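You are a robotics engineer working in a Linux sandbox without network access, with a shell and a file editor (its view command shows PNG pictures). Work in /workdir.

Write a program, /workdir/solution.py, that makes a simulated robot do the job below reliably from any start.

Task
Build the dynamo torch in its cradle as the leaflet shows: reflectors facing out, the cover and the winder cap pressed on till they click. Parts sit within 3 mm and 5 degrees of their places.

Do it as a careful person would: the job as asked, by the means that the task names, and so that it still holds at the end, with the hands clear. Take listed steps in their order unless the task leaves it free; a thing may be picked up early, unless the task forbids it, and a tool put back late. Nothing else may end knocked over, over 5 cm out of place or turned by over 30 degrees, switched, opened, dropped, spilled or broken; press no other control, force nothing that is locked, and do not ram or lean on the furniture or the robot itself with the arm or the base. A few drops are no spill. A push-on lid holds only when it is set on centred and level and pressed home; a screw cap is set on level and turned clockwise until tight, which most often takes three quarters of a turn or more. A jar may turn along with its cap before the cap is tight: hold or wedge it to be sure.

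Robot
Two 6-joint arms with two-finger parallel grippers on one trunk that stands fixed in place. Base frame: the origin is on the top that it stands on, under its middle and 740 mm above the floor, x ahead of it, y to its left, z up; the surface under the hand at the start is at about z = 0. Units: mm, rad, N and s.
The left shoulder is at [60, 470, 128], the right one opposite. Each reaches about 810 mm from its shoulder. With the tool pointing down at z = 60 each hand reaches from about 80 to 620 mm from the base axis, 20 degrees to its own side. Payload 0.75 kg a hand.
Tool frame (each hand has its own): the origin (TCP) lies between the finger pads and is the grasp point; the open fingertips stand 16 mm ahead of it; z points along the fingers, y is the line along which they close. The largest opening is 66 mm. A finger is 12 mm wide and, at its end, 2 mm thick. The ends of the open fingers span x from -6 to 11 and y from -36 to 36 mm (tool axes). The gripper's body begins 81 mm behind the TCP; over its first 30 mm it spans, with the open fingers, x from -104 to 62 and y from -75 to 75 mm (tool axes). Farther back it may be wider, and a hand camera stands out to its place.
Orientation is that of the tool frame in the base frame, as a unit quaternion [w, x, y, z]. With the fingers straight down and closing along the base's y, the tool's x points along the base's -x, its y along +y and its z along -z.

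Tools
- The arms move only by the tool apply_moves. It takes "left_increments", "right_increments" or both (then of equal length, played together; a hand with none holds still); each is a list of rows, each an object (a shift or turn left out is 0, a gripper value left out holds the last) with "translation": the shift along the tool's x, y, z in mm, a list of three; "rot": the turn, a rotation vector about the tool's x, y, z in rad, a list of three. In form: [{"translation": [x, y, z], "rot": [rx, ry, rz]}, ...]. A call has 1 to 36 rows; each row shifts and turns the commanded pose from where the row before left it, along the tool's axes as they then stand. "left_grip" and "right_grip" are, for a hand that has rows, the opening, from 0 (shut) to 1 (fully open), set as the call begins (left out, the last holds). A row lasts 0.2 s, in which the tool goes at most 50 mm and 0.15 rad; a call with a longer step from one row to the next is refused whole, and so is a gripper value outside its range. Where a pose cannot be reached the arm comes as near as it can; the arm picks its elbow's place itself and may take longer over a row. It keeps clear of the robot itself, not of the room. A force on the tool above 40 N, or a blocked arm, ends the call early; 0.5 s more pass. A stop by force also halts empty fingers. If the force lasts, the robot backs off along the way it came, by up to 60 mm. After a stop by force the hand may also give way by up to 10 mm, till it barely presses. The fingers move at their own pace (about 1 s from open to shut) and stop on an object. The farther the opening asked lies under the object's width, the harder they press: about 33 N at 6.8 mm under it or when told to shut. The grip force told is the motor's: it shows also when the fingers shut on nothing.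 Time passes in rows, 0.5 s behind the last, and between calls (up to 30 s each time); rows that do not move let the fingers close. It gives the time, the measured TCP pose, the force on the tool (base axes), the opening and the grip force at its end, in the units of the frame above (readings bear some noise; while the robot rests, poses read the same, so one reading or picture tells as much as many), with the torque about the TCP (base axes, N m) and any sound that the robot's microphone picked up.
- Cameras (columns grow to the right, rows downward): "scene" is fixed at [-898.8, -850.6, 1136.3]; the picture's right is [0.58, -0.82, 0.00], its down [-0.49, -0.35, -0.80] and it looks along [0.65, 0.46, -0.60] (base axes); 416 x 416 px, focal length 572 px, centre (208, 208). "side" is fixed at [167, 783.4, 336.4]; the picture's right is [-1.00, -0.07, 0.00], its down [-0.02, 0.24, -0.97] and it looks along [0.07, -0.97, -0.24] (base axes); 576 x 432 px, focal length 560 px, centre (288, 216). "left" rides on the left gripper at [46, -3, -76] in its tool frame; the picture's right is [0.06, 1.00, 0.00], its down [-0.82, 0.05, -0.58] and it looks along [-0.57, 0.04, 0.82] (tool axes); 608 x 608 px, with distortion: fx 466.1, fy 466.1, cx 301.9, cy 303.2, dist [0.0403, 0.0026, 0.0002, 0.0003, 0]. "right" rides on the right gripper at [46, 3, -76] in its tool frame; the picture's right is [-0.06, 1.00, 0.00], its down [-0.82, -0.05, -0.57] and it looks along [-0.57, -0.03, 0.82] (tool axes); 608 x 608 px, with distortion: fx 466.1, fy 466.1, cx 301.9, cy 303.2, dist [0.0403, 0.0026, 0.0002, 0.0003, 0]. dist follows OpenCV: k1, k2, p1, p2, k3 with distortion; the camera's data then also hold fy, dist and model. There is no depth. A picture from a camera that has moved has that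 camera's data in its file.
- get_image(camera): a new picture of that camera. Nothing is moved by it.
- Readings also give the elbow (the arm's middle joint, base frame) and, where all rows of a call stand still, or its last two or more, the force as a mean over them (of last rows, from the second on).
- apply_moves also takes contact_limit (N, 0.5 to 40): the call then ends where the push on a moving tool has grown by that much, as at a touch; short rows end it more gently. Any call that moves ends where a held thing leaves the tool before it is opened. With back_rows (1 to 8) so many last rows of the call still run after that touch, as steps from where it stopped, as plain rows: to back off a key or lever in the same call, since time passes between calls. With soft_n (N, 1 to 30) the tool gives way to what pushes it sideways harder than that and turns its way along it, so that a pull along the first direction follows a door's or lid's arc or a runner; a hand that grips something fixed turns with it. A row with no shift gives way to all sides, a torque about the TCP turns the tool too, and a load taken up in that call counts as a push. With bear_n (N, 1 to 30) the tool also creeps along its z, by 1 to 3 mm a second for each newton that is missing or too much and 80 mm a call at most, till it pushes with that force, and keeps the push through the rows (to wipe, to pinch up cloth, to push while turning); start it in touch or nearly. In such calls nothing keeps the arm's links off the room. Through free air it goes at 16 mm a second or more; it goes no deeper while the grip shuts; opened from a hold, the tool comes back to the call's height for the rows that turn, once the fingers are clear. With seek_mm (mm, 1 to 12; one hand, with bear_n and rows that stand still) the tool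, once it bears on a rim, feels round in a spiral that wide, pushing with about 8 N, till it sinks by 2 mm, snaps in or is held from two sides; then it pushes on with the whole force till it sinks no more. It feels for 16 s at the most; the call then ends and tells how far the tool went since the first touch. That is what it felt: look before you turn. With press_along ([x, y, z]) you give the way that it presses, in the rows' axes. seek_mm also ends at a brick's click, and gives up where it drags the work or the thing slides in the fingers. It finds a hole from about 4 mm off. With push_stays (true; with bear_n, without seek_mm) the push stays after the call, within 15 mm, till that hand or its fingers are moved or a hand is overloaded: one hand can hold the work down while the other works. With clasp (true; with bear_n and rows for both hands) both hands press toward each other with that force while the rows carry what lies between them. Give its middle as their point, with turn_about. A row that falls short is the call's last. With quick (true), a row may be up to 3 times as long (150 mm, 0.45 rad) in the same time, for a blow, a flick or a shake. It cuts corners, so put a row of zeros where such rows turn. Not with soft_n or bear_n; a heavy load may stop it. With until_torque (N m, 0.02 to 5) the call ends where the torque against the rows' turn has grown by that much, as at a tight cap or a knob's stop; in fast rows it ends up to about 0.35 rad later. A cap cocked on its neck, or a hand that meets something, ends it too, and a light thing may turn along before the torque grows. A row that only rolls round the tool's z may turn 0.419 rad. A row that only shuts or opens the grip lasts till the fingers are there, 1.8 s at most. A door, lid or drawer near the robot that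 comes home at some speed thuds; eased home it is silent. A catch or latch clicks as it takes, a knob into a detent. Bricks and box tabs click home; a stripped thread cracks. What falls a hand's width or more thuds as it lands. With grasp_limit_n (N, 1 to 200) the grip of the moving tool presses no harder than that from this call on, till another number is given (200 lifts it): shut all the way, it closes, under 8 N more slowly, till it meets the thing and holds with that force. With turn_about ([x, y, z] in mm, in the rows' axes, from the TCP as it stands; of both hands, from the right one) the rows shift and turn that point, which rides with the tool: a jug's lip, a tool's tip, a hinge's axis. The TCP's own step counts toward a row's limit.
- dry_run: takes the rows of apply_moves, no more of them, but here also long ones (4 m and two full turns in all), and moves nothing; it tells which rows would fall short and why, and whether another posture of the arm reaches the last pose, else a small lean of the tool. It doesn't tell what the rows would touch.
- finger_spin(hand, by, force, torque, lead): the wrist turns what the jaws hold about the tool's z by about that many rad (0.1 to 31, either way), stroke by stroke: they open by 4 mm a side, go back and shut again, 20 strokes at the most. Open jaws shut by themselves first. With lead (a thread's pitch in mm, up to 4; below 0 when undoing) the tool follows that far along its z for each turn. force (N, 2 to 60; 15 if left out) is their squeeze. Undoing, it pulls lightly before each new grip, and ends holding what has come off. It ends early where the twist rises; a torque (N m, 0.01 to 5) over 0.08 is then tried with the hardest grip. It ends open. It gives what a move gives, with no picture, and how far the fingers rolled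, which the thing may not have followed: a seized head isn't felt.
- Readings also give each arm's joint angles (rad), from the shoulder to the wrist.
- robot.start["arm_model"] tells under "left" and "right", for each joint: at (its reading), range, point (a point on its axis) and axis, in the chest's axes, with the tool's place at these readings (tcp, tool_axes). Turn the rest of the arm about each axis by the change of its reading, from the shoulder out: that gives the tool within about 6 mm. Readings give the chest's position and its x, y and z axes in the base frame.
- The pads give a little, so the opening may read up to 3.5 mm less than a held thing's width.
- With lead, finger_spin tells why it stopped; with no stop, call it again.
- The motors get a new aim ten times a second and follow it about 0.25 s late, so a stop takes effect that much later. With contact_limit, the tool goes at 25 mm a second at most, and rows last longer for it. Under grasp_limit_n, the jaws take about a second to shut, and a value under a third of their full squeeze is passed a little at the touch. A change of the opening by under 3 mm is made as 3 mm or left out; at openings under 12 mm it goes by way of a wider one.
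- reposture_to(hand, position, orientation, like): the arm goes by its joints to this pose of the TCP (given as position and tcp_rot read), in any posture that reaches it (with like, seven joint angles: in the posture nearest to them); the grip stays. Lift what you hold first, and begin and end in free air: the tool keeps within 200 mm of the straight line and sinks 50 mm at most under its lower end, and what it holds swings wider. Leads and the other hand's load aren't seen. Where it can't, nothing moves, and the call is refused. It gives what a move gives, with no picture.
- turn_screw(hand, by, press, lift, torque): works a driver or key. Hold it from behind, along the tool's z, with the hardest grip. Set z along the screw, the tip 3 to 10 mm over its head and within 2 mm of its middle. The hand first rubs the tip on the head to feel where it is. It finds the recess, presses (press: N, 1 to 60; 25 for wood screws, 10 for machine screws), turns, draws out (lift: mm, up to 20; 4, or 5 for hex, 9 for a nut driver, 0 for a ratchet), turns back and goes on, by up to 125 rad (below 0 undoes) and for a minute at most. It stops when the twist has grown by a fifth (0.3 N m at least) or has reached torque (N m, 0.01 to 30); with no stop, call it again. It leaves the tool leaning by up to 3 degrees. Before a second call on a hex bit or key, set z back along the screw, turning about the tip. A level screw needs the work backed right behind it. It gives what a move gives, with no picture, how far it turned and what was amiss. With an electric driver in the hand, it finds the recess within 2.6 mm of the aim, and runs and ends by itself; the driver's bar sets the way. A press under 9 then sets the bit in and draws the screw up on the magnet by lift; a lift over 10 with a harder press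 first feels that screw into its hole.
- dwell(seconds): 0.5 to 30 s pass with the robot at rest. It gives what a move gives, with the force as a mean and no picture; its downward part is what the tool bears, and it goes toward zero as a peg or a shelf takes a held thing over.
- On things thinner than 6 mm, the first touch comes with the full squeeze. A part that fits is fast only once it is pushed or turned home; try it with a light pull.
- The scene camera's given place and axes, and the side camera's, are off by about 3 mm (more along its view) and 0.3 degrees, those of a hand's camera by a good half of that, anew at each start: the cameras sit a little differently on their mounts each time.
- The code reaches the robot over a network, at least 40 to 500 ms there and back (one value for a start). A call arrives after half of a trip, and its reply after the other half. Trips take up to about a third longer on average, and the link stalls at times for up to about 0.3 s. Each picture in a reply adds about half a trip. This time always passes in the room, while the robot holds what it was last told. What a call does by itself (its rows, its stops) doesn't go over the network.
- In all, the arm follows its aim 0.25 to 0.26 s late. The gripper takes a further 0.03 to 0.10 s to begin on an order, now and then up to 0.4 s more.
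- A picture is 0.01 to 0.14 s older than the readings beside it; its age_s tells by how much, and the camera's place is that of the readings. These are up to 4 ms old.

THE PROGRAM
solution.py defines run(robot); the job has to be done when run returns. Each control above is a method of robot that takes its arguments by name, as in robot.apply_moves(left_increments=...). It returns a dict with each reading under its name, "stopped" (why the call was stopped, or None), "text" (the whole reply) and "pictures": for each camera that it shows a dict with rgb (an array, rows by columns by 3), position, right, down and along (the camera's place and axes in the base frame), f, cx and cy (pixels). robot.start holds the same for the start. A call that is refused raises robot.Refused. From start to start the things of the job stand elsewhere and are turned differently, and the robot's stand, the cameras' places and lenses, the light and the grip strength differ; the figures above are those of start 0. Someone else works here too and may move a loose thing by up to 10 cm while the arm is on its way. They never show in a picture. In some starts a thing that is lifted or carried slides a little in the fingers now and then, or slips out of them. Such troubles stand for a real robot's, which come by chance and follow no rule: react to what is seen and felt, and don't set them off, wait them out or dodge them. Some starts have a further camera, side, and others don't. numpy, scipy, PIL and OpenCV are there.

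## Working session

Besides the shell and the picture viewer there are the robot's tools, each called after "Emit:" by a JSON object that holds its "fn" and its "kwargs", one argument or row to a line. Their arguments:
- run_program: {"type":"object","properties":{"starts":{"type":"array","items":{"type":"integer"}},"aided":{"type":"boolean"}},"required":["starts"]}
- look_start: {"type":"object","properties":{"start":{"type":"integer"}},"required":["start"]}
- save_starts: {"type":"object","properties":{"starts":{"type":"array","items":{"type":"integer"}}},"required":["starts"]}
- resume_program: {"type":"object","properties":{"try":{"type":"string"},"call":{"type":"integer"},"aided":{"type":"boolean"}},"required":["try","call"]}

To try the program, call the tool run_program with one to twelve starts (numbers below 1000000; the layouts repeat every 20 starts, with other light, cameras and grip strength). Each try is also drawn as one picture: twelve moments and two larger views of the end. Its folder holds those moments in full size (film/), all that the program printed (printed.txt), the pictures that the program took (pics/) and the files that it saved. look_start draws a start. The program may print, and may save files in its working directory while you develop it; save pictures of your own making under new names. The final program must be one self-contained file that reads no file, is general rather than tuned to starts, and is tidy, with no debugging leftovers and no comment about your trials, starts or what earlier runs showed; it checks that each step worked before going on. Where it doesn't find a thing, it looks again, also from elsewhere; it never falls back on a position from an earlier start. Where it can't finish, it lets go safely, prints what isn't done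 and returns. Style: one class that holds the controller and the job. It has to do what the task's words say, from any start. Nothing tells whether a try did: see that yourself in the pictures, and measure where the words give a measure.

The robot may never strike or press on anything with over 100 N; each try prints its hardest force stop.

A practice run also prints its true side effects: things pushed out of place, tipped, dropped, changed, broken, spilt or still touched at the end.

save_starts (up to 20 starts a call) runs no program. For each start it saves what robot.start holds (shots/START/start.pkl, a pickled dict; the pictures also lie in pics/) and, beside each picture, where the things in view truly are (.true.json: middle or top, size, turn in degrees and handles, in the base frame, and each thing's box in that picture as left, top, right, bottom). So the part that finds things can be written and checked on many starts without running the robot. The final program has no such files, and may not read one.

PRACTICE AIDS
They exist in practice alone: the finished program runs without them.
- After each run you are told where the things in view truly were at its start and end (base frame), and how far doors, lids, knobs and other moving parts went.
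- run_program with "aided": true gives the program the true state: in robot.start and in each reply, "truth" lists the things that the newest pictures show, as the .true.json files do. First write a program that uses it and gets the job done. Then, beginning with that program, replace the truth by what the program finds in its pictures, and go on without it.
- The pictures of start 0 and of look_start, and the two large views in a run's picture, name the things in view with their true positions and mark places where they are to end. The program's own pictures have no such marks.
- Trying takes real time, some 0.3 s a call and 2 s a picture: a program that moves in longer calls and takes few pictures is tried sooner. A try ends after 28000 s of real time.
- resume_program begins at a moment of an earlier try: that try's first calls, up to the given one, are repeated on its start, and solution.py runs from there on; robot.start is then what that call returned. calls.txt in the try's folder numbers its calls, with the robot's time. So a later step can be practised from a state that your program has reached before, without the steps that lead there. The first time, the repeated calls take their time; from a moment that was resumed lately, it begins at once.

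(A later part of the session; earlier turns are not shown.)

```bash
cd /workdir; cat > layouts.py <<'E'
import json,pickle,numpy as np,cv2
for s in range(20):
    t=json.load(open(f'shots/{s}/pics/000_scene.true.json'))['things']
    d=pickle.load(open(f'shots/{s}/start.pkl','rb'))
    print(s,d['left_position'],d['right_position'],[c for c in d['pictures']], d['pictures']['scene']['position'],d['pictures']['side']['position'], d['arm_model']['left']['point'][1])
    for x in t: print('    ',x['name'],x['centre'],x['size'],x['yaw'],x['tilt'],x['foot_top_z'])
E
python3 layouts.py
```

```text
0 [350.7, 34.4, 216.7] [352.1, -325.0, 257.1] ['scene', 'right', 'left', 'side'] [-898.8 -850.6 1136.3] [167.  783.4 336.4] [60.0, 470.0, 0.0]
     reflector block [156.0, -56.0, 13.0] [21.0, 44.0, 26.0] 57.0 0 [0.0, 26.0]
     cell pack [148.0, 153.0, 11.0] [17.0, 34.0, 22.0] -131.0 0 [0.0, 22.0]
     dynamo [217.0, 82.0, 9.0] [22.0, 22.0, 18.0] -51.0 0 [0.0, 19.0]
     small gear [369.0, -18.0, 7.0] [33.0, 33.0, 14.0] -53.0 0 [0.0, 14.0]
     drive gear [343.0, -113.0, 15.0] [42.0, 42.0, 30.0] -167.0 0 [0.0, 30.0]
     torch winder [60.0, -270.0, 13.0] [66.0, 19.0, 26.0] 55.0 0 [0.0, 26.0]
     torch cover [279.0, -331.0, 13.0] [140.0, 56.0, 27.0] -87.0 0 [0.0, 27.0]
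     winder cap [158.0, 12.0, 6.0] [16.0, 16.0, 11.0] 164.0 0 [0.0, 11.0]
     leaflet [533.0, -12.0, 133.0] [420.0, 193.0, 265.0] -108.0 0 [0.0, 265.0]
     torch shell [256.0, -50.0, 29.0] [140.0, 56.0, 34.0] -103.0 0 [12.0, 46.0]
     parts bin [421.0, -641.0, 63.0] [150.0, 235.0, 125.0] -13.0 0 [0.0, 125.0]
1 [296.5, 193.8, 291.3] [339.9, -85.5, 217.2] ['scene', 'right', 'left', 'side'] [-553.2 -752.4  833.2] [-327.7  696.8  533. ] [60.0, 470.0, 0.0]
     reflector block [82.0, 170.0, 13.0] [21.0, 44.0, 26.0] -68.0 0 [0.0, 26.0]
     cell pack [208.0, 191.0, 11.0] [17.0, 34.0, 22.0] -88.0 0 [0.0, 22.0]
     dynamo [369.0, 338.0, 9.0] [22.0, 22.0, 18.0] -174.0 0 [0.0, 19.0]
     small gear [296.0, 204.0, 7.0] [33.0, 33.0, 14.0] 115.0 0 [0.0, 14.0]
     drive gear [215.0, -138.0, 15.0] [42.0, 42.0, 30.0] -3.0 0 [0.0, 30.0]
     torch winder [119.0, -107.0, 13.0] [66.0, 19.0, 26.0] -139.0 0 [0.0, 26.0]
     torch cover [225.0, -244.0, 13.0] [140.0, 56.0, 27.0] -168.0 0 [0.0, 27.0]
     winder cap [143.0, -51.0, 6.0] [16.0, 16.0, 11.0] -34.0 0 [0.0, 11.0]
     leaflet [520.0, 37.0, 133.0] [420.0, 193.0, 265.0] -92.0 0 [0.0, 265.0]
     torch shell [233.0, 38.0, 29.0] [140.0, 56.0, 34.0] -91.0 0 [12.0, 46.0]
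2 [300.0, 188.9, 286.5] [335.9, -102.7, 217.4] ['scene', 'right', 'left', 'side'] [-190.3 -432.2  850.6] [368.9 807.8 349.1] [60.0, 470.0, 0.0]
     reflector block [224.0, 212.0, 13.0] [21.0, 44.0, 26.0] -57.0 0 [0.0, 26.0]
     cell pack [320.0, 118.0, 11.0] [17.0, 34.0, 22.0] -96.0 0 [0.0, 22.0]
     dynamo [212.0, 269.0, 9.0] [22.0, 22.0, 18.0] 170.0 0 [0.0, 19.0]
     small gear [50.0, 81.0, 7.0] [33.0, 33.0, 14.0] -25.0 0 [0.0, 14.0]
     drive gear [280.0, -115.0, 15.0] [42.0, 42.0, 30.0] -143.0 0 [0.0, 30.0]
     torch winder [17.0, -314.0, 13.0] [66.0, 19.0, 26.0] -49.0 0 [0.0, 26.0]
     torch cover [396.0, -210.0, 13.0] [140.0, 56.0, 27.0] -151.0 0 [0.0, 27.0]
     winder cap [143.0, -61.0, 6.0] [16.0, 16.0, 11.0] -8.0 0 [0.0, 11.0]
     leaflet [469.0, 90.0, 133.0] [420.0, 193.0, 265.0] -96.0 0 [0.0, 265.0]
     torch shell [208.0, 56.0, 29.0] [140.0, 56.0, 34.0] -93.0 0 [12.0, 46.0]
3 [358.8, 320.3, 249.5] [286.3, -20.9, 217.5] ['scene', 'right', 'left', 'side'] [-169.1 -280.9  855.8] [ 60.9 927.1 364.5] [60.0, 470.0, 0.0]
     reflector block [402.0, 59.0, 13.0] [21.0, 44.0, 26.0] -18.0 0 [0.0, 26.0]
     cell pack [255.0, 375.0, 11.0] [17.0, 34.0, 22.0] -139.0 0 [0.0, 22.0]
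     dynamo [237.0, 320.0, 9.0] [22.0, 22.0, 18.0] -154.0 0 [0.0, 19.0]
     small gear [402.0, 122.0, 7.0] [33.0, 33.0, 14.0] 109.0 0 [0.0, 14.0]
     drive gear [142.0, -65.0, 15.0] [42.0, 42.0, 30.0] 46.0 0 [0.0, 30.0]
     torch winder [314.0, -163.0, 13.0] [66.0, 19.0, 26.0] 79.0 0 [0.0, 26.0]
     torch cover [143.0, 59.0, 13.0] [140.0, 56.0, 27.0] 51.0 0 [0.0, 27.0]
     winder cap [174.0, 215.0, 6.0] [16.0, 16.0, 11.0] 75.0 0 [0.0, 11.0]
     torch shell [285.0, 77.0, 29.0] [140.0, 56.0, 34.0] -94.0 0 [12.0, 46.0]
     leaflet [568.0, 166.0, 133.0] [420.0, 193.0, 265.0] -95.0 0 [0.0, 265.0]
     insulating tape [615.0, 593.0, 10.0] [62.0, 62.0, 19.0] -94.0 0 [0.0, 19.0]
4 [342.1, 82.6, 217.4] [342.1, -239.6, 256.5] ['scene', 'right', 'left', 'side'] [ 630.6 -693.3 1220.1] [-477.2 -630.2  374. ] [60.0, 470.0, 0.0]
     reflector block [448.0, -88.0, 13.0] [21.0, 44.0, 26.0] -79.0 0 [0.0, 26.0]
     cell pack [427.0, -10.0, 11.0] [17.0, 34.0, 22.0] 11.0 0 [0.0, 22.0]
     dynamo [119.0, 85.0, 9.0] [22.0, 22.0, 18.0] 120.0 0 [0.0, 19.0]
     small gear [215.0, 115.0, 7.0] [33.0, 33.0, 14.0] -91.0 0 [0.0, 14.0]
     drive gear [396.0, 117.0, 15.0] [42.0, 42.0, 30.0] -66.0 0 [0.0, 30.0]
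     torch winder [214.0, -298.0, 13.0] [66.0, 19.0, 26.0] -172.0 0 [0.0, 26.0]
     torch cover [518.0, -296.0, 13.0] [140.0, 56.0, 27.0] 2.0 0 [0.0, 27.0]
     winder cap [467.0, -14.0, 6.0] [16.0, 16.0, 11.0] -62.0 0 [0.0, 11.0]
     torch shell [353.0, -42.0, 29.0] [140.0, 56.0, 34.0] -93.0 0 [12.0, 46.0]
     leaflet [627.0, -9.0, 133.0] [420.0, 193.0, 265.0] -96.0 0 [0.0, 265.0]
5 [396.3, 254.3, 218.9] [339.3, -89.7, 217.2] ['scene', 'right', 'left', 'side'] [ 774.4 -896.   898.1] [ 275.1 -863.9  321.2] [60.0, 470.0, 0.0]
     reflector block [287.0, 344.0, 13.0] [21.0, 44.0, 26.0] 123.0 0 [0.0, 26.0]
     cell pack [351.0, 244.0, 11.0] [17.0, 34.0, 22.0] -130.0 0 [0.0, 22.0]
     dynamo [470.0, 77.0, 9.0] [22.0, 22.0, 18.0] 50.0 0 [0.0, 19.0]
     small gear [192.0, 92.0, 7.0] [33.0, 33.0, 14.0] -104.0 0 [0.0, 14.0]
     drive gear [459.0, 170.0, 15.0] [42.0, 42.0, 30.0] -97.0 0 [0.0, 30.0]
     torch winder [492.0, -86.0, 13.0] [66.0, 19.0, 26.0] -127.0 0 [0.0, 26.0]
     torch cover [495.0, -268.0, 13.0] [140.0, 56.0, 27.0] 165.0 0 [0.0, 27.0]
     winder cap [392.0, -73.0, 6.0] [16.0, 16.0, 11.0] 174.0 0 [0.0, 11.0]
     torch shell [360.0, 63.0, 29.0] [140.0, 56.0, 34.0] -80.0 0 [12.0, 46.0]
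     leaflet [636.0, 160.0, 133.0] [420.0, 193.0, 265.0] -78.0 0 [0.0, 265.0]
6 [345.4, 70.3, 245.5] [301.3, -184.3, 260.4] ['scene', 'right', 'left', 'side'] [-184.8 -557.2  663.8] [-1157.6 -1431.5   837.9] [60.0, 470.0, 0.0]
     reflector block [407.0, -14.0, 13.0] [21.0, 44.0, 26.0] -167.0 0 [0.0, 26.0]
     cell pack [158.0, 126.0, 11.0] [17.0, 34.0, 22.0] -136.0 0 [0.0, 22.0]
     dynamo [401.0, 65.0, 9.0] [22.0, 22.0, 18.0] 150.0 0 [0.0, 19.0]
     small gear [440.0, 219.0, 7.0] [33.0, 33.0, 14.0] 70.0 0 [0.0, 14.0]
     drive gear [187.0, -120.0, 15.0] [42.0, 42.0, 30.0] -123.0 0 [0.0, 30.0]
     torch winder [51.0, -162.0, 13.0] [66.0, 19.0, 26.0] -107.0 0 [0.0, 26.0]
     torch cover [293.0, -225.0, 13.0] [140.0, 56.0, 27.0] -144.0 0 [0.0, 27.0]
     winder cap [109.0, -100.0, 6.0] [16.0, 16.0, 11.0] -133.0 0 [0.0, 11.0]
     torch shell [295.0, 29.0, 29.0] [140.0, 56.0, 34.0] -95.0 0 [12.0, 46.0]
     leaflet [560.0, -63.0, 133.0] [420.0, 193.0, 265.0] -93.0 0 [0.0, 265.0]
7 [359.6, 212.4, 219.1] [280.9, -55.5, 238.8] ['scene', 'right', 'left', 'side'] [-260.1 -586.6  813.3] [-503.6  583.2  447.1] [60.0, 470.0, 0.0]
     reflector block [347.0, 214.0, 13.0] [21.0, 44.0, 26.0] 8.0 0 [0.0, 26.0]
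     cell pack [76.0, 95.0, 11.0] [17.0, 34.0, 22.0] -35.0 0 [0.0, 22.0]
     dynamo [276.0, 190.0, 9.0] [22.0, 22.0, 18.0] 148.0 0 [0.0, 19.0]
     small gear [99.0, -4.0, 7.0] [33.0, 33.0, 14.0] 42.0 0 [0.0, 14.0]
     drive gear [347.0, 9.0, 15.0] [42.0, 42.0, 30.0] 109.0 0 [0.0, 30.0]
     torch winder [366.0, -306.0, 13.0] [66.0, 19.0, 26.0] -59.0 0 [0.0, 26.0]
     torch cover [29.0, -154.0, 13.0] [140.0, 56.0, 27.0] -26.0 0 [0.0, 27.0]
     winder cap [272.0, -144.0, 6.0] [16.0, 16.0, 11.0] -79.0 0 [0.0, 11.0]
     torch shell [216.0, 0.0, 29.0] [140.0, 56.0, 34.0] -92.0 0 [12.0, 46.0]
     leaflet [494.0, 25.0, 133.0] [420.0, 193.0, 265.0] -92.0 0 [0.0, 265.0]
     insulating tape [522.0, 531.0, 10.0] [62.0, 62.0, 19.0] -92.0 0 [0.0, 19.0]
8 [395.6, 256.7, 219.1] [339.6, -89.6, 217.5] ['scene', 'right', 'left', 'side'] [-547.6  698.2  768.6] [ 167.6 -821.4  324.2] [60.0, 470.0, 0.0]
     reflector block [147.0, -56.0, 13.0] [21.0, 44.0, 26.0] -161.0 0 [0.0, 26.0]
     cell pack [342.0, 193.0, 11.0] [17.0, 34.0, 22.0] 179.0 0 [0.0, 22.0]
     dynamo [117.0, 230.0, 9.0] [22.0, 22.0, 18.0] -149.0 0 [0.0, 19.0]
     small gear [361.0, 128.0, 7.0] [33.0, 33.0, 14.0] -77.0 0 [0.0, 14.0]
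     drive gear [122.0, 29.0, 15.0] [42.0, 42.0, 30.0] -75.0 0 [0.0, 30.0]
     torch winder [371.0, 53.0, 13.0] [66.0, 19.0, 26.0] -85.0 0 [0.0, 26.0]
     torch cover [240.0, -228.0, 13.0] [140.0, 56.0, 27.0] -154.0 0 [0.0, 27.0]
     winder cap [231.0, 237.0, 6.0] [16.0, 16.0, 11.0] -69.0 0 [0.0, 11.0]
     leaflet [533.0, 7.0, 133.0] [420.0, 193.0, 265.0] -78.0 0 [0.0, 265.0]
     torch shell [256.0, 89.0, 29.0] [140.0, 56.0, 34.0] -82.0 0 [12.0, 46.0]
9 [323.8, 141.2, 217.9] [313.5, -160.3, 219.3] ['scene', 'right', 'left', 'side'] [-185.  -928.7 1006.1] [ 195.9 -918.7  391.6] [60.0, 470.0, 0.0]
     reflector block [129.0, 96.0, 13.0] [21.0, 44.0, 26.0] 4.0 0 [0.0, 26.0]
     cell pack [229.0, 365.0, 11.0] [17.0, 34.0, 22.0] -52.0 0 [0.0, 22.0]
     dynamo [352.0, 310.0, 9.0] [22.0, 22.0, 18.0] 72.0 0 [0.0, 19.0]
     small gear [434.0, 325.0, 7.0] [33.0, 33.0, 14.0] 12.0 0 [0.0, 14.0]
     drive gear [145.0, -159.0, 15.0] [42.0, 42.0, 30.0] -66.0 0 [0.0, 30.0]
     torch winder [220.0, 83.0, 13.0] [66.0, 19.0, 26.0] 82.0 0 [0.0, 26.0]
     torch cover [462.0, -277.0, 13.0] [140.0, 56.0, 27.0] 20.0 0 [0.0, 27.0]
     winder cap [365.0, -164.0, 6.0] [16.0, 16.0, 11.0] -172.0 0 [0.0, 11.0]
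     torch shell [348.0, 13.0, 29.0] [140.0, 56.0, 34.0] -84.0 0 [12.0, 46.0]
     leaflet [533.0, 38.0, 133.0] [420.0, 193.0, 265.0] -82.0 0 [0.0, 265.0]
10 [342.5, 83.9, 217.6] [319.0, -149.1, 218.5] ['scene', 'right', 'left', 'side'] [ 106.4 -744.6  479.5] [366.1 945.4 479.5] [60.0, 470.0, 0.0]
     reflector block [480.0, 44.0, 13.0] [21.0, 44.0, 26.0] -47.0 0 [0.0, 26.0]
     cell pack [198.0, 119.0, 11.0] [17.0, 34.0, 22.0] -102.0 0 [0.0, 22.0]
     dynamo [493.0, -45.0, 9.0] [22.0, 22.0, 18.0] -133.0 0 [0.0, 19.0]
     small gear [304.0, 429.0, 7.0] [33.0, 33.0, 14.0] 27.0 0 [0.0, 14.0]
     drive gear [151.0, -142.0, 15.0] [42.0, 42.0, 30.0] -37.0 0 [0.0, 30.0]
     torch winder [438.0, -232.0, 13.0] [66.0, 19.0, 26.0] 79.0 0 [0.0, 26.0]
     torch cover [338.0, -139.0, 13.0] [140.0, 56.0, 27.0] 120.0 0 [0.0, 27.0]
     winder cap [218.0, 63.0, 6.0] [16.0, 16.0, 11.0] 35.0 0 [0.0, 11.0]
     torch shell [368.0, 70.0, 29.0] [140.0, 56.0, 34.0] -93.0 0 [12.0, 46.0]
     leaflet [644.0, 68.0, 133.0] [420.0, 193.0, 265.0] -89.0 0 [0.0, 265.0]
11 [344.4, 71.7, 217.2] [351.6, -223.6, 219.0] ['scene', 'right', 'left', 'side'] [-133.6  385.4  834.7] [-696.2  694.1  422. ] [60.0, 470.0, 0.0]
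     reflector block [289.0, 165.0, 13.0] [21.0, 44.0, 26.0] -40.0 0 [0.0, 26.0]
     cell pack [186.0, 214.0, 11.0] [17.0, 34.0, 22.0] -86.0 0 [0.0, 22.0]
     dynamo [237.0, -5.0, 9.0] [22.0, 22.0, 18.0] -97.0 0 [0.0, 19.0]
     small gear [138.0, 100.0, 7.0] [33.0, 33.0, 14.0] -60.0 0 [0.0, 14.0]
     drive gear [201.0, -134.0, 15.0] [42.0, 42.0, 30.0] 77.0 0 [0.0, 30.0]
     torch winder [165.0, -283.0, 13.0] [66.0, 19.0, 26.0] -116.0 0 [0.0, 26.0]
     torch cover [394.0, -300.0, 13.0] [140.0, 56.0, 27.0] 137.0 0 [0.0, 27.0]
     winder cap [219.0, -269.0, 6.0] [16.0, 16.0, 11.0] -112.0 0 [0.0, 11.0]
     torch shell [316.0, -59.0, 29.0] [140.0, 56.0, 34.0] -95.0 0 [12.0, 46.0]
     leaflet [557.0, 31.0, 133.0] [420.0, 193.0, 265.0] -81.0 0 [0.0, 265.0]
12 [303.4, 181.4, 292.9] [347.0, -54.5, 216.6] ['scene', 'right', 'left', 'side'] [-197.5 -580.4  730. ] [-483.   643.8  399. ] [60.0, 470.0, 0.0]
     reflector block [256.0, 235.0, 13.0] [21.0, 44.0, 26.0] -3.0 0 [0.0, 26.0]
     cell pack [61.0, 168.0, 11.0] [17.0, 34.0, 22.0] -140.0 0 [0.0, 22.0]
     dynamo [334.0, 191.0, 9.0] [22.0, 22.0, 18.0] 10.0 0 [0.0, 19.0]
     small gear [295.0, 414.0, 7.0] [33.0, 33.0, 14.0] 40.0 0 [0.0, 14.0]
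     drive gear [163.0, -65.0, 15.0] [42.0, 42.0, 30.0] 129.0 0 [0.0, 30.0]
     torch winder [68.0, -252.0, 13.0] [66.0, 19.0, 26.0] -139.0 0 [0.0, 26.0]
     torch cover [330.0, -233.0, 13.0] [140.0, 56.0, 27.0] 78.0 0 [0.0, 27.0]
     winder cap [201.0, -156.0, 6.0] [16.0, 16.0, 11.0] 23.0 0 [0.0, 11.0]
     leaflet [471.0, 259.0, 133.0] [420.0, 193.0, 265.0] -86.0 0 [0.0, 265.0]
     torch shell [214.0, 100.0, 29.0] [140.0, 56.0, 34.0] -83.0 0 [12.0, 46.0]
     parts bin [568.0, -400.0, 63.0] [150.0, 235.0, 125.0] 7.0 0 [0.0, 125.0]
13 [279.2, 219.2, 316.5] [282.6, -51.7, 252.7] ['scene', 'right', 'left', 'side'] [-258.2  515.2  848.3] [ 249.  -819.3  434.7] [60.0, 470.0, 0.0]
     reflector block [171.0, 377.0, 13.0] [21.0, 44.0, 26.0] 6.0 0 [0.0, 26.0]
     cell pack [126.0, 98.0, 11.0] [17.0, 34.0, 22.0] 154.0 0 [0.0, 22.0]
     dynamo [-3.0, 168.0, 9.0] [22.0, 22.0, 18.0] -162.0 0 [0.0, 19.0]
     small gear [149.0, 22.0, 7.0] [33.0, 33.0, 14.0] -45.0 0 [0.0, 14.0]
     drive gear [341.0, 15.0, 15.0] [42.0, 42.0, 30.0] -9.0 0 [0.0, 30.0]
     torch winder [118.0, -89.0, 13.0] [66.0, 19.0, 26.0] -168.0 0 [0.0, 26.0]
     torch cover [314.0, -212.0, 13.0] [140.0, 56.0, 27.0] -110.0 0 [0.0, 27.0]
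     winder cap [308.0, 116.0, 6.0] [16.0, 16.0, 11.0] -127.0 0 [0.0, 11.0]
     torch shell [251.0, -12.0, 29.0] [140.0, 56.0, 34.0] -79.0 0 [12.0, 46.0]
     leaflet [530.0, 23.0, 133.0] [420.0, 193.0, 265.0] -77.0 0 [0.0, 265.0]
14 [352.7, 225.2, 241.4] [272.6, -91.6, 277.4] ['scene', 'right', 'left', 'side'] [497.  663.9 767.4] [-364.5  612.5  493.1] [60.0, 470.0, 0.0]
     reflector block [205.0, 141.0, 13.0] [21.0, 44.0, 26.0] 132.0 0 [0.0, 26.0]
     cell pack [316.0, 345.0, 11.0] [17.0, 34.0, 22.0] -40.0 0 [0.0, 22.0]
     dynamo [442.0, 245.0, 9.0] [22.0, 22.0, 18.0] 83.0 0 [0.0, 19.0]
     small gear [405.0, 331.0, 7.0] [33.0, 33.0, 14.0] 114.0 0 [0.0, 14.0]
     drive gear [446.0, 29.0, 15.0] [42.0, 42.0, 30.0] -48.0 0 [0.0, 30.0]
     torch winder [112.0, -7.0, 13.0] [66.0, 19.0, 26.0] -115.0 0 [0.0, 26.0]
     torch cover [369.0, -226.0, 13.0] [140.0, 56.0, 27.0] -121.0 0 [0.0, 27.0]
     winder cap [207.0, 260.0, 6.0] [16.0, 16.0, 11.0] 64.0 0 [0.0, 11.0]
     torch shell [348.0, 128.0, 29.0] [140.0, 56.0, 34.0] -83.0 0 [12.0, 46.0]
     leaflet [587.0, 259.0, 133.0] [420.0, 193.0, 265.0] -81.0 0 [0.0, 265.0]
15 [395.8, 469.1, 291.4] [285.1, -306.5, 297.8] ['scene', 'right', 'left', 'side'] [-34.9 608.6 882.6] [ 318.2 -820.3  375. ] [60.0, 470.0, 0.0]
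     reflector block [370.0, -183.0, 13.0] [21.0, 44.0, 26.0] 49.0 0 [0.0, 26.0]
     cell pack [326.0, 123.0, 11.0] [17.0, 34.0, 22.0] 154.0 0 [0.0, 22.0]
     dynamo [207.0, -6.0, 9.0] [22.0, 22.0, 18.0] -148.0 0 [0.0, 19.0]
     small gear [130.0, -96.0, 7.0] [33.0, 33.0, 14.0] 25.0 0 [0.0, 14.0]
     drive gear [330.0, -241.0, 15.0] [42.0, 42.0, 30.0] 166.0 0 [0.0, 30.0]
     torch winder [276.0, -324.0, 13.0] [66.0, 19.0, 26.0] 52.0 0 [0.0, 26.0]
     torch cover [152.0, -226.0, 13.0] [140.0, 56.0, 27.0] 95.0 0 [0.0, 27.0]
     winder cap [421.0, -203.0, 6.0] [16.0, 16.0, 11.0] -98.0 0 [0.0, 11.0]
     torch shell [274.0, -153.0, 29.0] [140.0, 56.0, 34.0] -101.0 0 [12.0, 46.0]
     leaflet [563.0, -183.0, 133.0] [420.0, 193.0, 265.0] -99.0 0 [0.0, 265.0]
     insulating tape [660.0, 323.0, 10.0] [62.0, 62.0, 19.0] -101.0 0 [0.0, 19.0]
16 [420.9, 366.0, 245.1] [286.7, -16.4, 216.9] ['scene', 'right', 'left', 'side'] [  28.7  329.7 1023. ] [ 234.6 -803.   371.6] [60.0, 470.0, 0.0]
     reflector block [422.0, 30.0, 13.0] [21.0, 44.0, 26.0] -67.0 0 [0.0, 26.0]
     cell pack [119.0, 349.0, 11.0] [17.0, 34.0, 22.0] -2.0 0 [0.0, 22.0]
     dynamo [151.0, 141.0, 9.0] [22.0, 22.0, 18.0] 110.0 0 [0.0, 19.0]
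     small gear [460.0, 414.0, 7.0] [33.0, 33.0, 14.0] 159.0 0 [0.0, 14.0]
     drive gear [260.0, 293.0, 15.0] [42.0, 42.0, 30.0] 110.0 0 [0.0, 30.0]
     torch winder [266.0, -106.0, 13.0] [66.0, 19.0, 26.0] -11.0 0 [0.0, 26.0]
     torch cover [377.0, -144.0, 13.0] [140.0, 56.0, 27.0] -75.0 0 [0.0, 27.0]
     winder cap [398.0, -20.0, 6.0] [16.0, 16.0, 11.0] -36.0 0 [0.0, 11.0]
     torch shell [331.0, 116.0, 29.0] [140.0, 56.0, 34.0] -80.0 0 [12.0, 46.0]
     leaflet [609.0, 152.0, 133.0] [420.0, 193.0, 265.0] -82.0 0 [0.0, 265.0]
     insulating tape [519.0, 699.0, 10.0] [62.0, 62.0, 19.0] -80.0 0 [0.0, 19.0]
17 [352.2, 482.9, 313.9] [394.9, -470.2, 201.8] ['scene', 'right', 'left', 'side'] [-477.4  426.   789.5] [259.6 909.  531.9] [60.0, 470.0, 0.0]
     reflector block [94.0, 244.0, 13.0] [21.0, 44.0, 26.0] -86.0 0 [0.0, 26.0]
     cell pack [56.0, 114.0, 11.0] [17.0, 34.0, 22.0] -123.0 0 [0.0, 22.0]
     dynamo [146.0, 335.0, 9.0] [22.0, 22.0, 18.0] 84.0 0 [0.0, 19.0]
     small gear [299.0, 300.0, 7.0] [33.0, 33.0, 14.0] 141.0 0 [0.0, 14.0]
     drive gear [111.0, 174.0, 15.0] [42.0, 42.0, 30.0] -22.0 0 [0.0, 30.0]
     torch winder [90.0, -102.0, 13.0] [66.0, 19.0, 26.0] 53.0 0 [0.0, 26.0]
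     torch cover [317.0, -141.0, 13.0] [140.0, 56.0, 27.0] 86.0 0 [0.0, 27.0]
     winder cap [66.0, 48.0, 6.0] [16.0, 16.0, 11.0] 90.0 0 [0.0, 11.0]
     parts bin [638.0, -362.0, 63.0] [150.0, 235.0, 125.0] 13.0 0 [0.0, 125.0]
     insulating tape [398.0, 691.0, 10.0] [62.0, 62.0, 19.0] -77.0 0 [0.0, 19.0]
     leaflet [482.0, 188.0, 133.0] [420.0, 193.0, 265.0] -79.0 0 [0.0, 265.0]
18 [328.2, 128.6, 218.0] [354.2, -221.3, 219.4] ['scene', 'right', 'left', 'side'] [-581.3  528.9  947.3] [ 155.4 -833.7  493.7] [60.0, 470.0, 0.0]
     reflector block [414.0, 77.0, 13.0] [21.0, 44.0, 26.0] -18.0 0 [0.0, 26.0]
     cell pack [34.0, 165.0, 11.0] [17.0, 34.0, 22.0] 135.0 0 [0.0, 22.0]
     dynamo [398.0, -43.0, 9.0] [22.0, 22.0, 18.0] 95.0 0 [0.0, 19.0]
     small gear [309.0, 207.0, 7.0] [33.0, 33.0, 14.0] -60.0 0 [0.0, 14.0]
     drive gear [87.0, -1.0, 15.0] [42.0, 42.0, 30.0] 20.0 0 [0.0, 30.0]
     torch winder [237.0, -130.0, 13.0] [66.0, 19.0, 26.0] 17.0 0 [0.0, 26.0]
     torch cover [343.0, -195.0, 13.0] [140.0, 56.0, 27.0] -92.0 0 [0.0, 27.0]
     winder cap [177.0, 152.0, 6.0] [16.0, 16.0, 11.0] -52.0 0 [0.0, 11.0]
     torch shell [294.0, 31.0, 29.0] [140.0, 56.0, 34.0] -84.0 0 [12.0, 46.0]
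     leaflet [569.0, 79.0, 133.0] [420.0, 193.0, 265.0] -82.0 0 [0.0, 265.0]
     parts bin [635.0, -478.0, 63.0] [150.0, 235.0, 125.0] 6.0 0 [0.0, 125.0]
19 [315.6, 160.1, 270.2] [312.8, -161.1, 218.8] ['scene', 'right', 'left', 'side'] [  22.6 -412.4  926.7] [-349.5 -603.3  388.2] [60.0, 470.0, 0.0]
     reflector block [238.0, 233.0, 13.0] [21.0, 44.0, 26.0] -86.0 0 [0.0, 26.0]
     cell pack [241.0, 82.0, 11.0] [17.0, 34.0, 22.0] 50.0 0 [0.0, 22.0]
     dynamo [193.0, 15.0, 9.0] [22.0, 22.0, 18.0] -129.0 0 [0.0, 19.0]
     small gear [282.0, 451.0, 7.0] [33.0, 33.0, 14.0] 23.0 0 [0.0, 14.0]
     drive gear [284.0, -166.0, 15.0] [42.0, 42.0, 30.0] 53.0 0 [0.0, 30.0]
     torch winder [418.0, 46.0, 13.0] [66.0, 19.0, 26.0] -40.0 0 [0.0, 26.0]
     torch cover [418.0, -172.0, 13.0] [140.0, 56.0, 27.0] 52.0 0 [0.0, 27.0]
     winder cap [98.0, 59.0, 6.0] [16.0, 16.0, 11.0] 161.0 0 [0.0, 11.0]
     torch shell [320.0, 88.0, 29.0] [140.0, 56.0, 34.0] -85.0 0 [12.0, 46.0]
     leaflet [571.0, 161.0, 133.0] [420.0, 193.0, 265.0] -83.0 0 [0.0, 265.0]
```

```bash
cd /workdir; python3 -c "
import cv2,numpy as np
for cam,nm,cols in (('scene','m_scene',5),('side','m_side',4)):
    ims=[cv2.imread(f'shots/{s}/pics/000_{cam}.png') for s in range(20)]
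    rows=[np.hstack(ims[i:i+cols]) for i in range(0,20,cols)]
    cv2.imwrite(f'pics/{nm}.png',np.vstack(rows))
"
```

```text
(no output)
```

View /workdir/pics/m_scene.png

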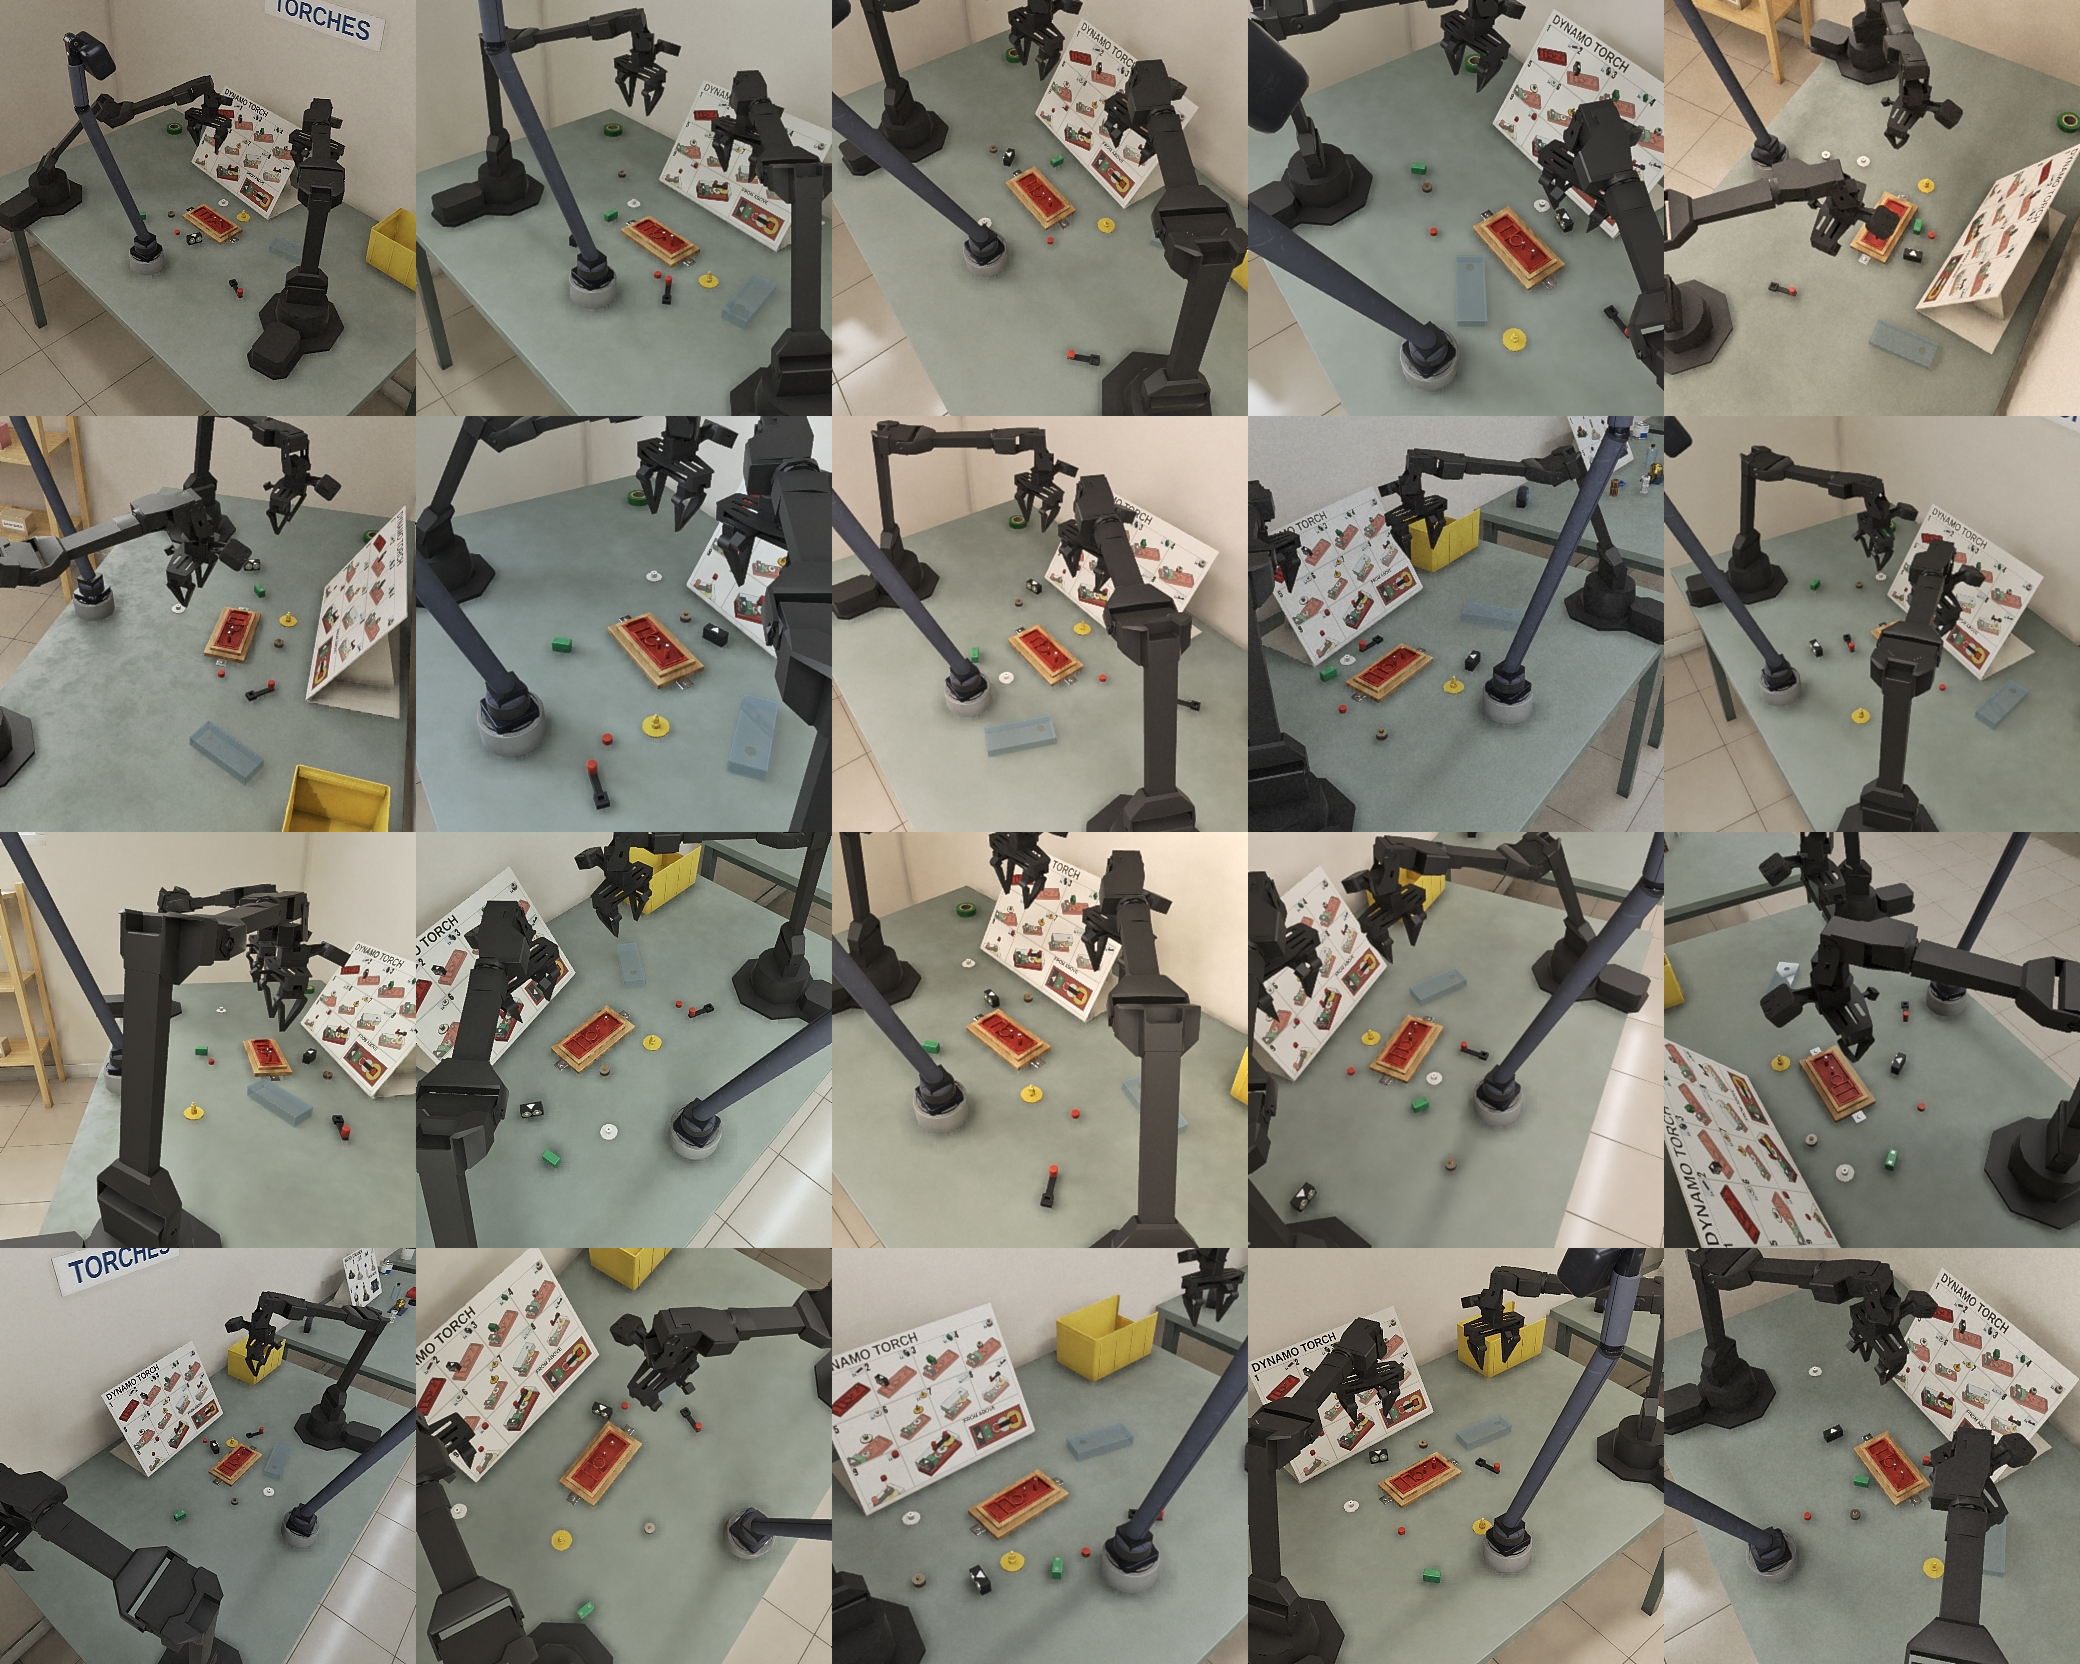

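View /workdir/pics/m_side.png

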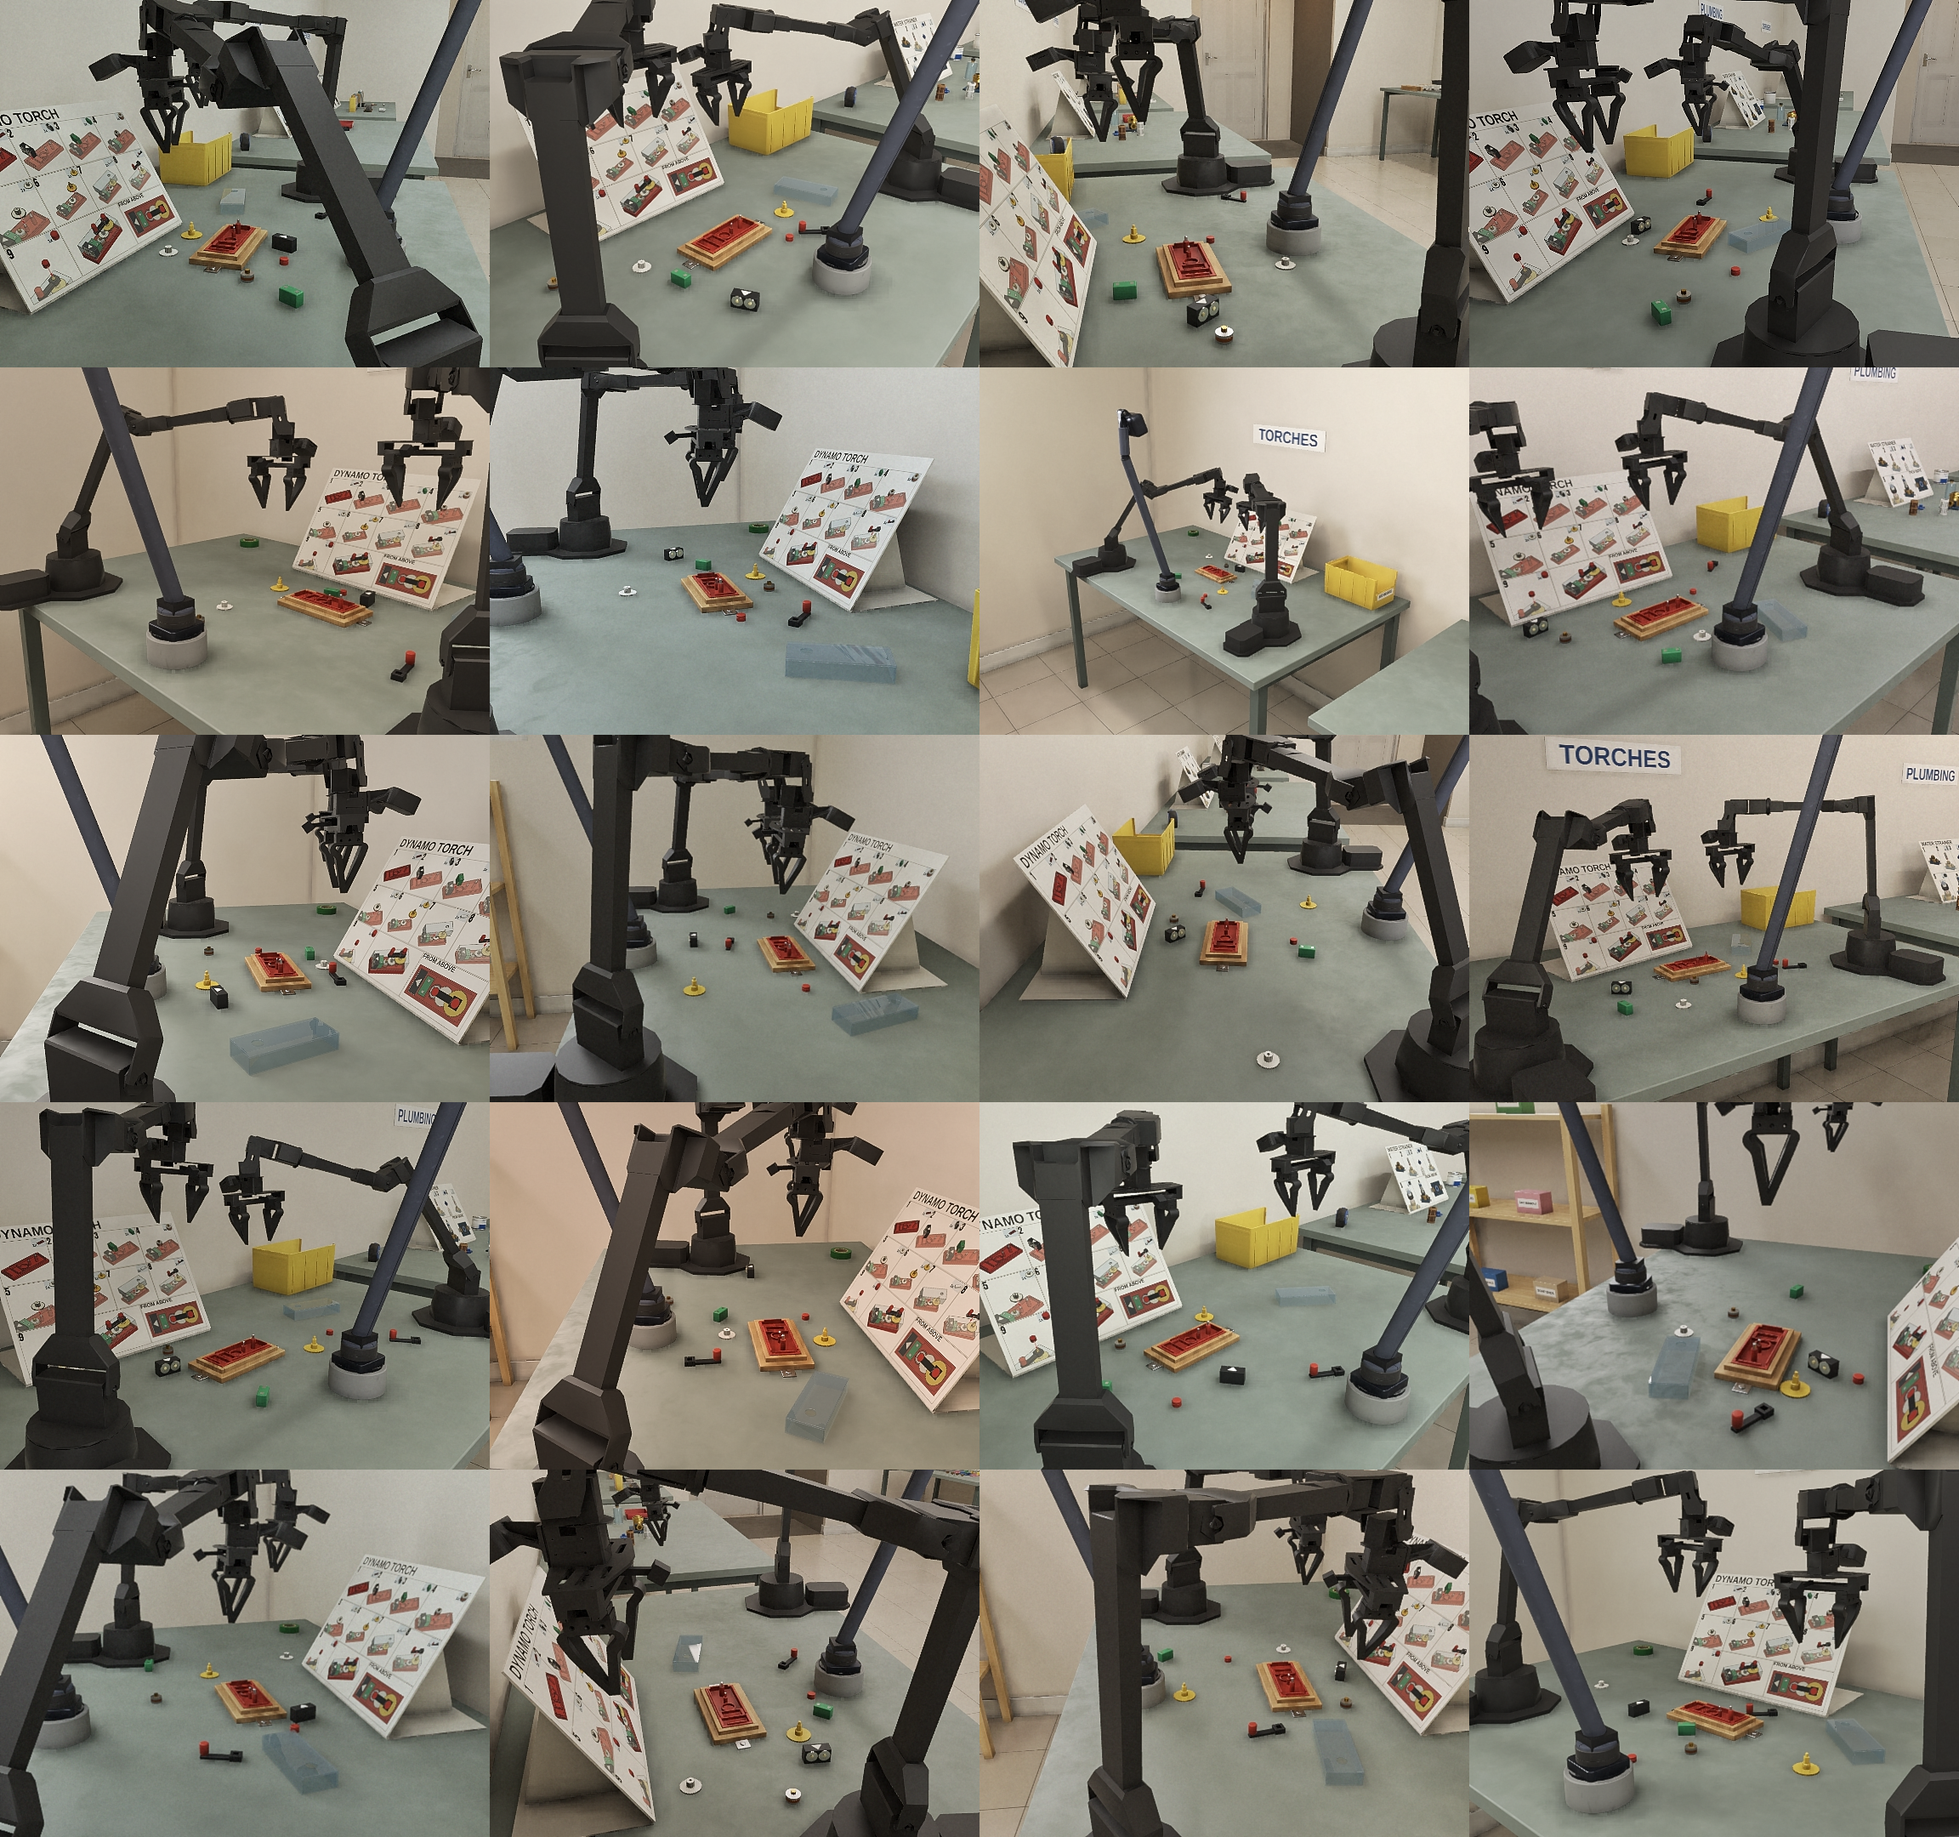

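Emit:
{"fn": "look_start", "kwargs": {
  "start": 17
}}

```text
time: 0.0
left_position: [352.2, 482.9, 313.9]
left_tcp_rot: [-0.009, 0.0, 1.0, 0.001]
left_ft_force: [0.5, -0.6, 0.4]
left_wrist_torque: [-0.01, -0.02, 0.0]
left_opening: 65.9
left_grip_force: 0.0
left_joint angles: [-0.042, -0.171, 0.0, 1.473, -0.003, 1.861, -0.044]
left_elbow: [66.9, 469.7, 434.1]
right_position: [394.9, -470.2, 201.8]
right_tcp_rot: [-0.01, -0.003, 1.0, -0.001]
right_ft_force: [0.5, -0.3, 0.2]
right_wrist_torque: [-0.02, 0.02, 0.02]
right_opening: 65.9
right_grip_force: 0.0
right_joint angles: [0.002, -0.065, 0.0, 1.733, -0.002, 1.492, -0.007]
right_elbow: [100.1, -470.2, 431.1]
chest position: [-0.0, -0.1, 128.0]
chest axes: [[1.0, 0.0, 0.0], [0.0, 1.0, 0.0], [0.0, 0.0, 1.0]]
pictures: runs/002_start17/pics/000_scene.png, runs/002_start17/pics/000_right.png, runs/002_start17/pics/000_left.png, runs/002_start17/pics/000_side.png
```

```bash
cd /workdir; python3 -c "
import cv2,numpy as np
ims=[cv2.resize(cv2.imread(f'shots/{s}/pics/000_{cam}.png'),(304,304),interpolation=cv2.INTER_AREA) for s in range(20) for cam in ('right','left')]
cols=8
rows=[np.hstack(ims[i:i+cols]) for i in range(0,40,cols)]
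cv2.imwrite(f'pics/m_hand.png',np.vstack(rows))
"
```

```text
(no output)
```

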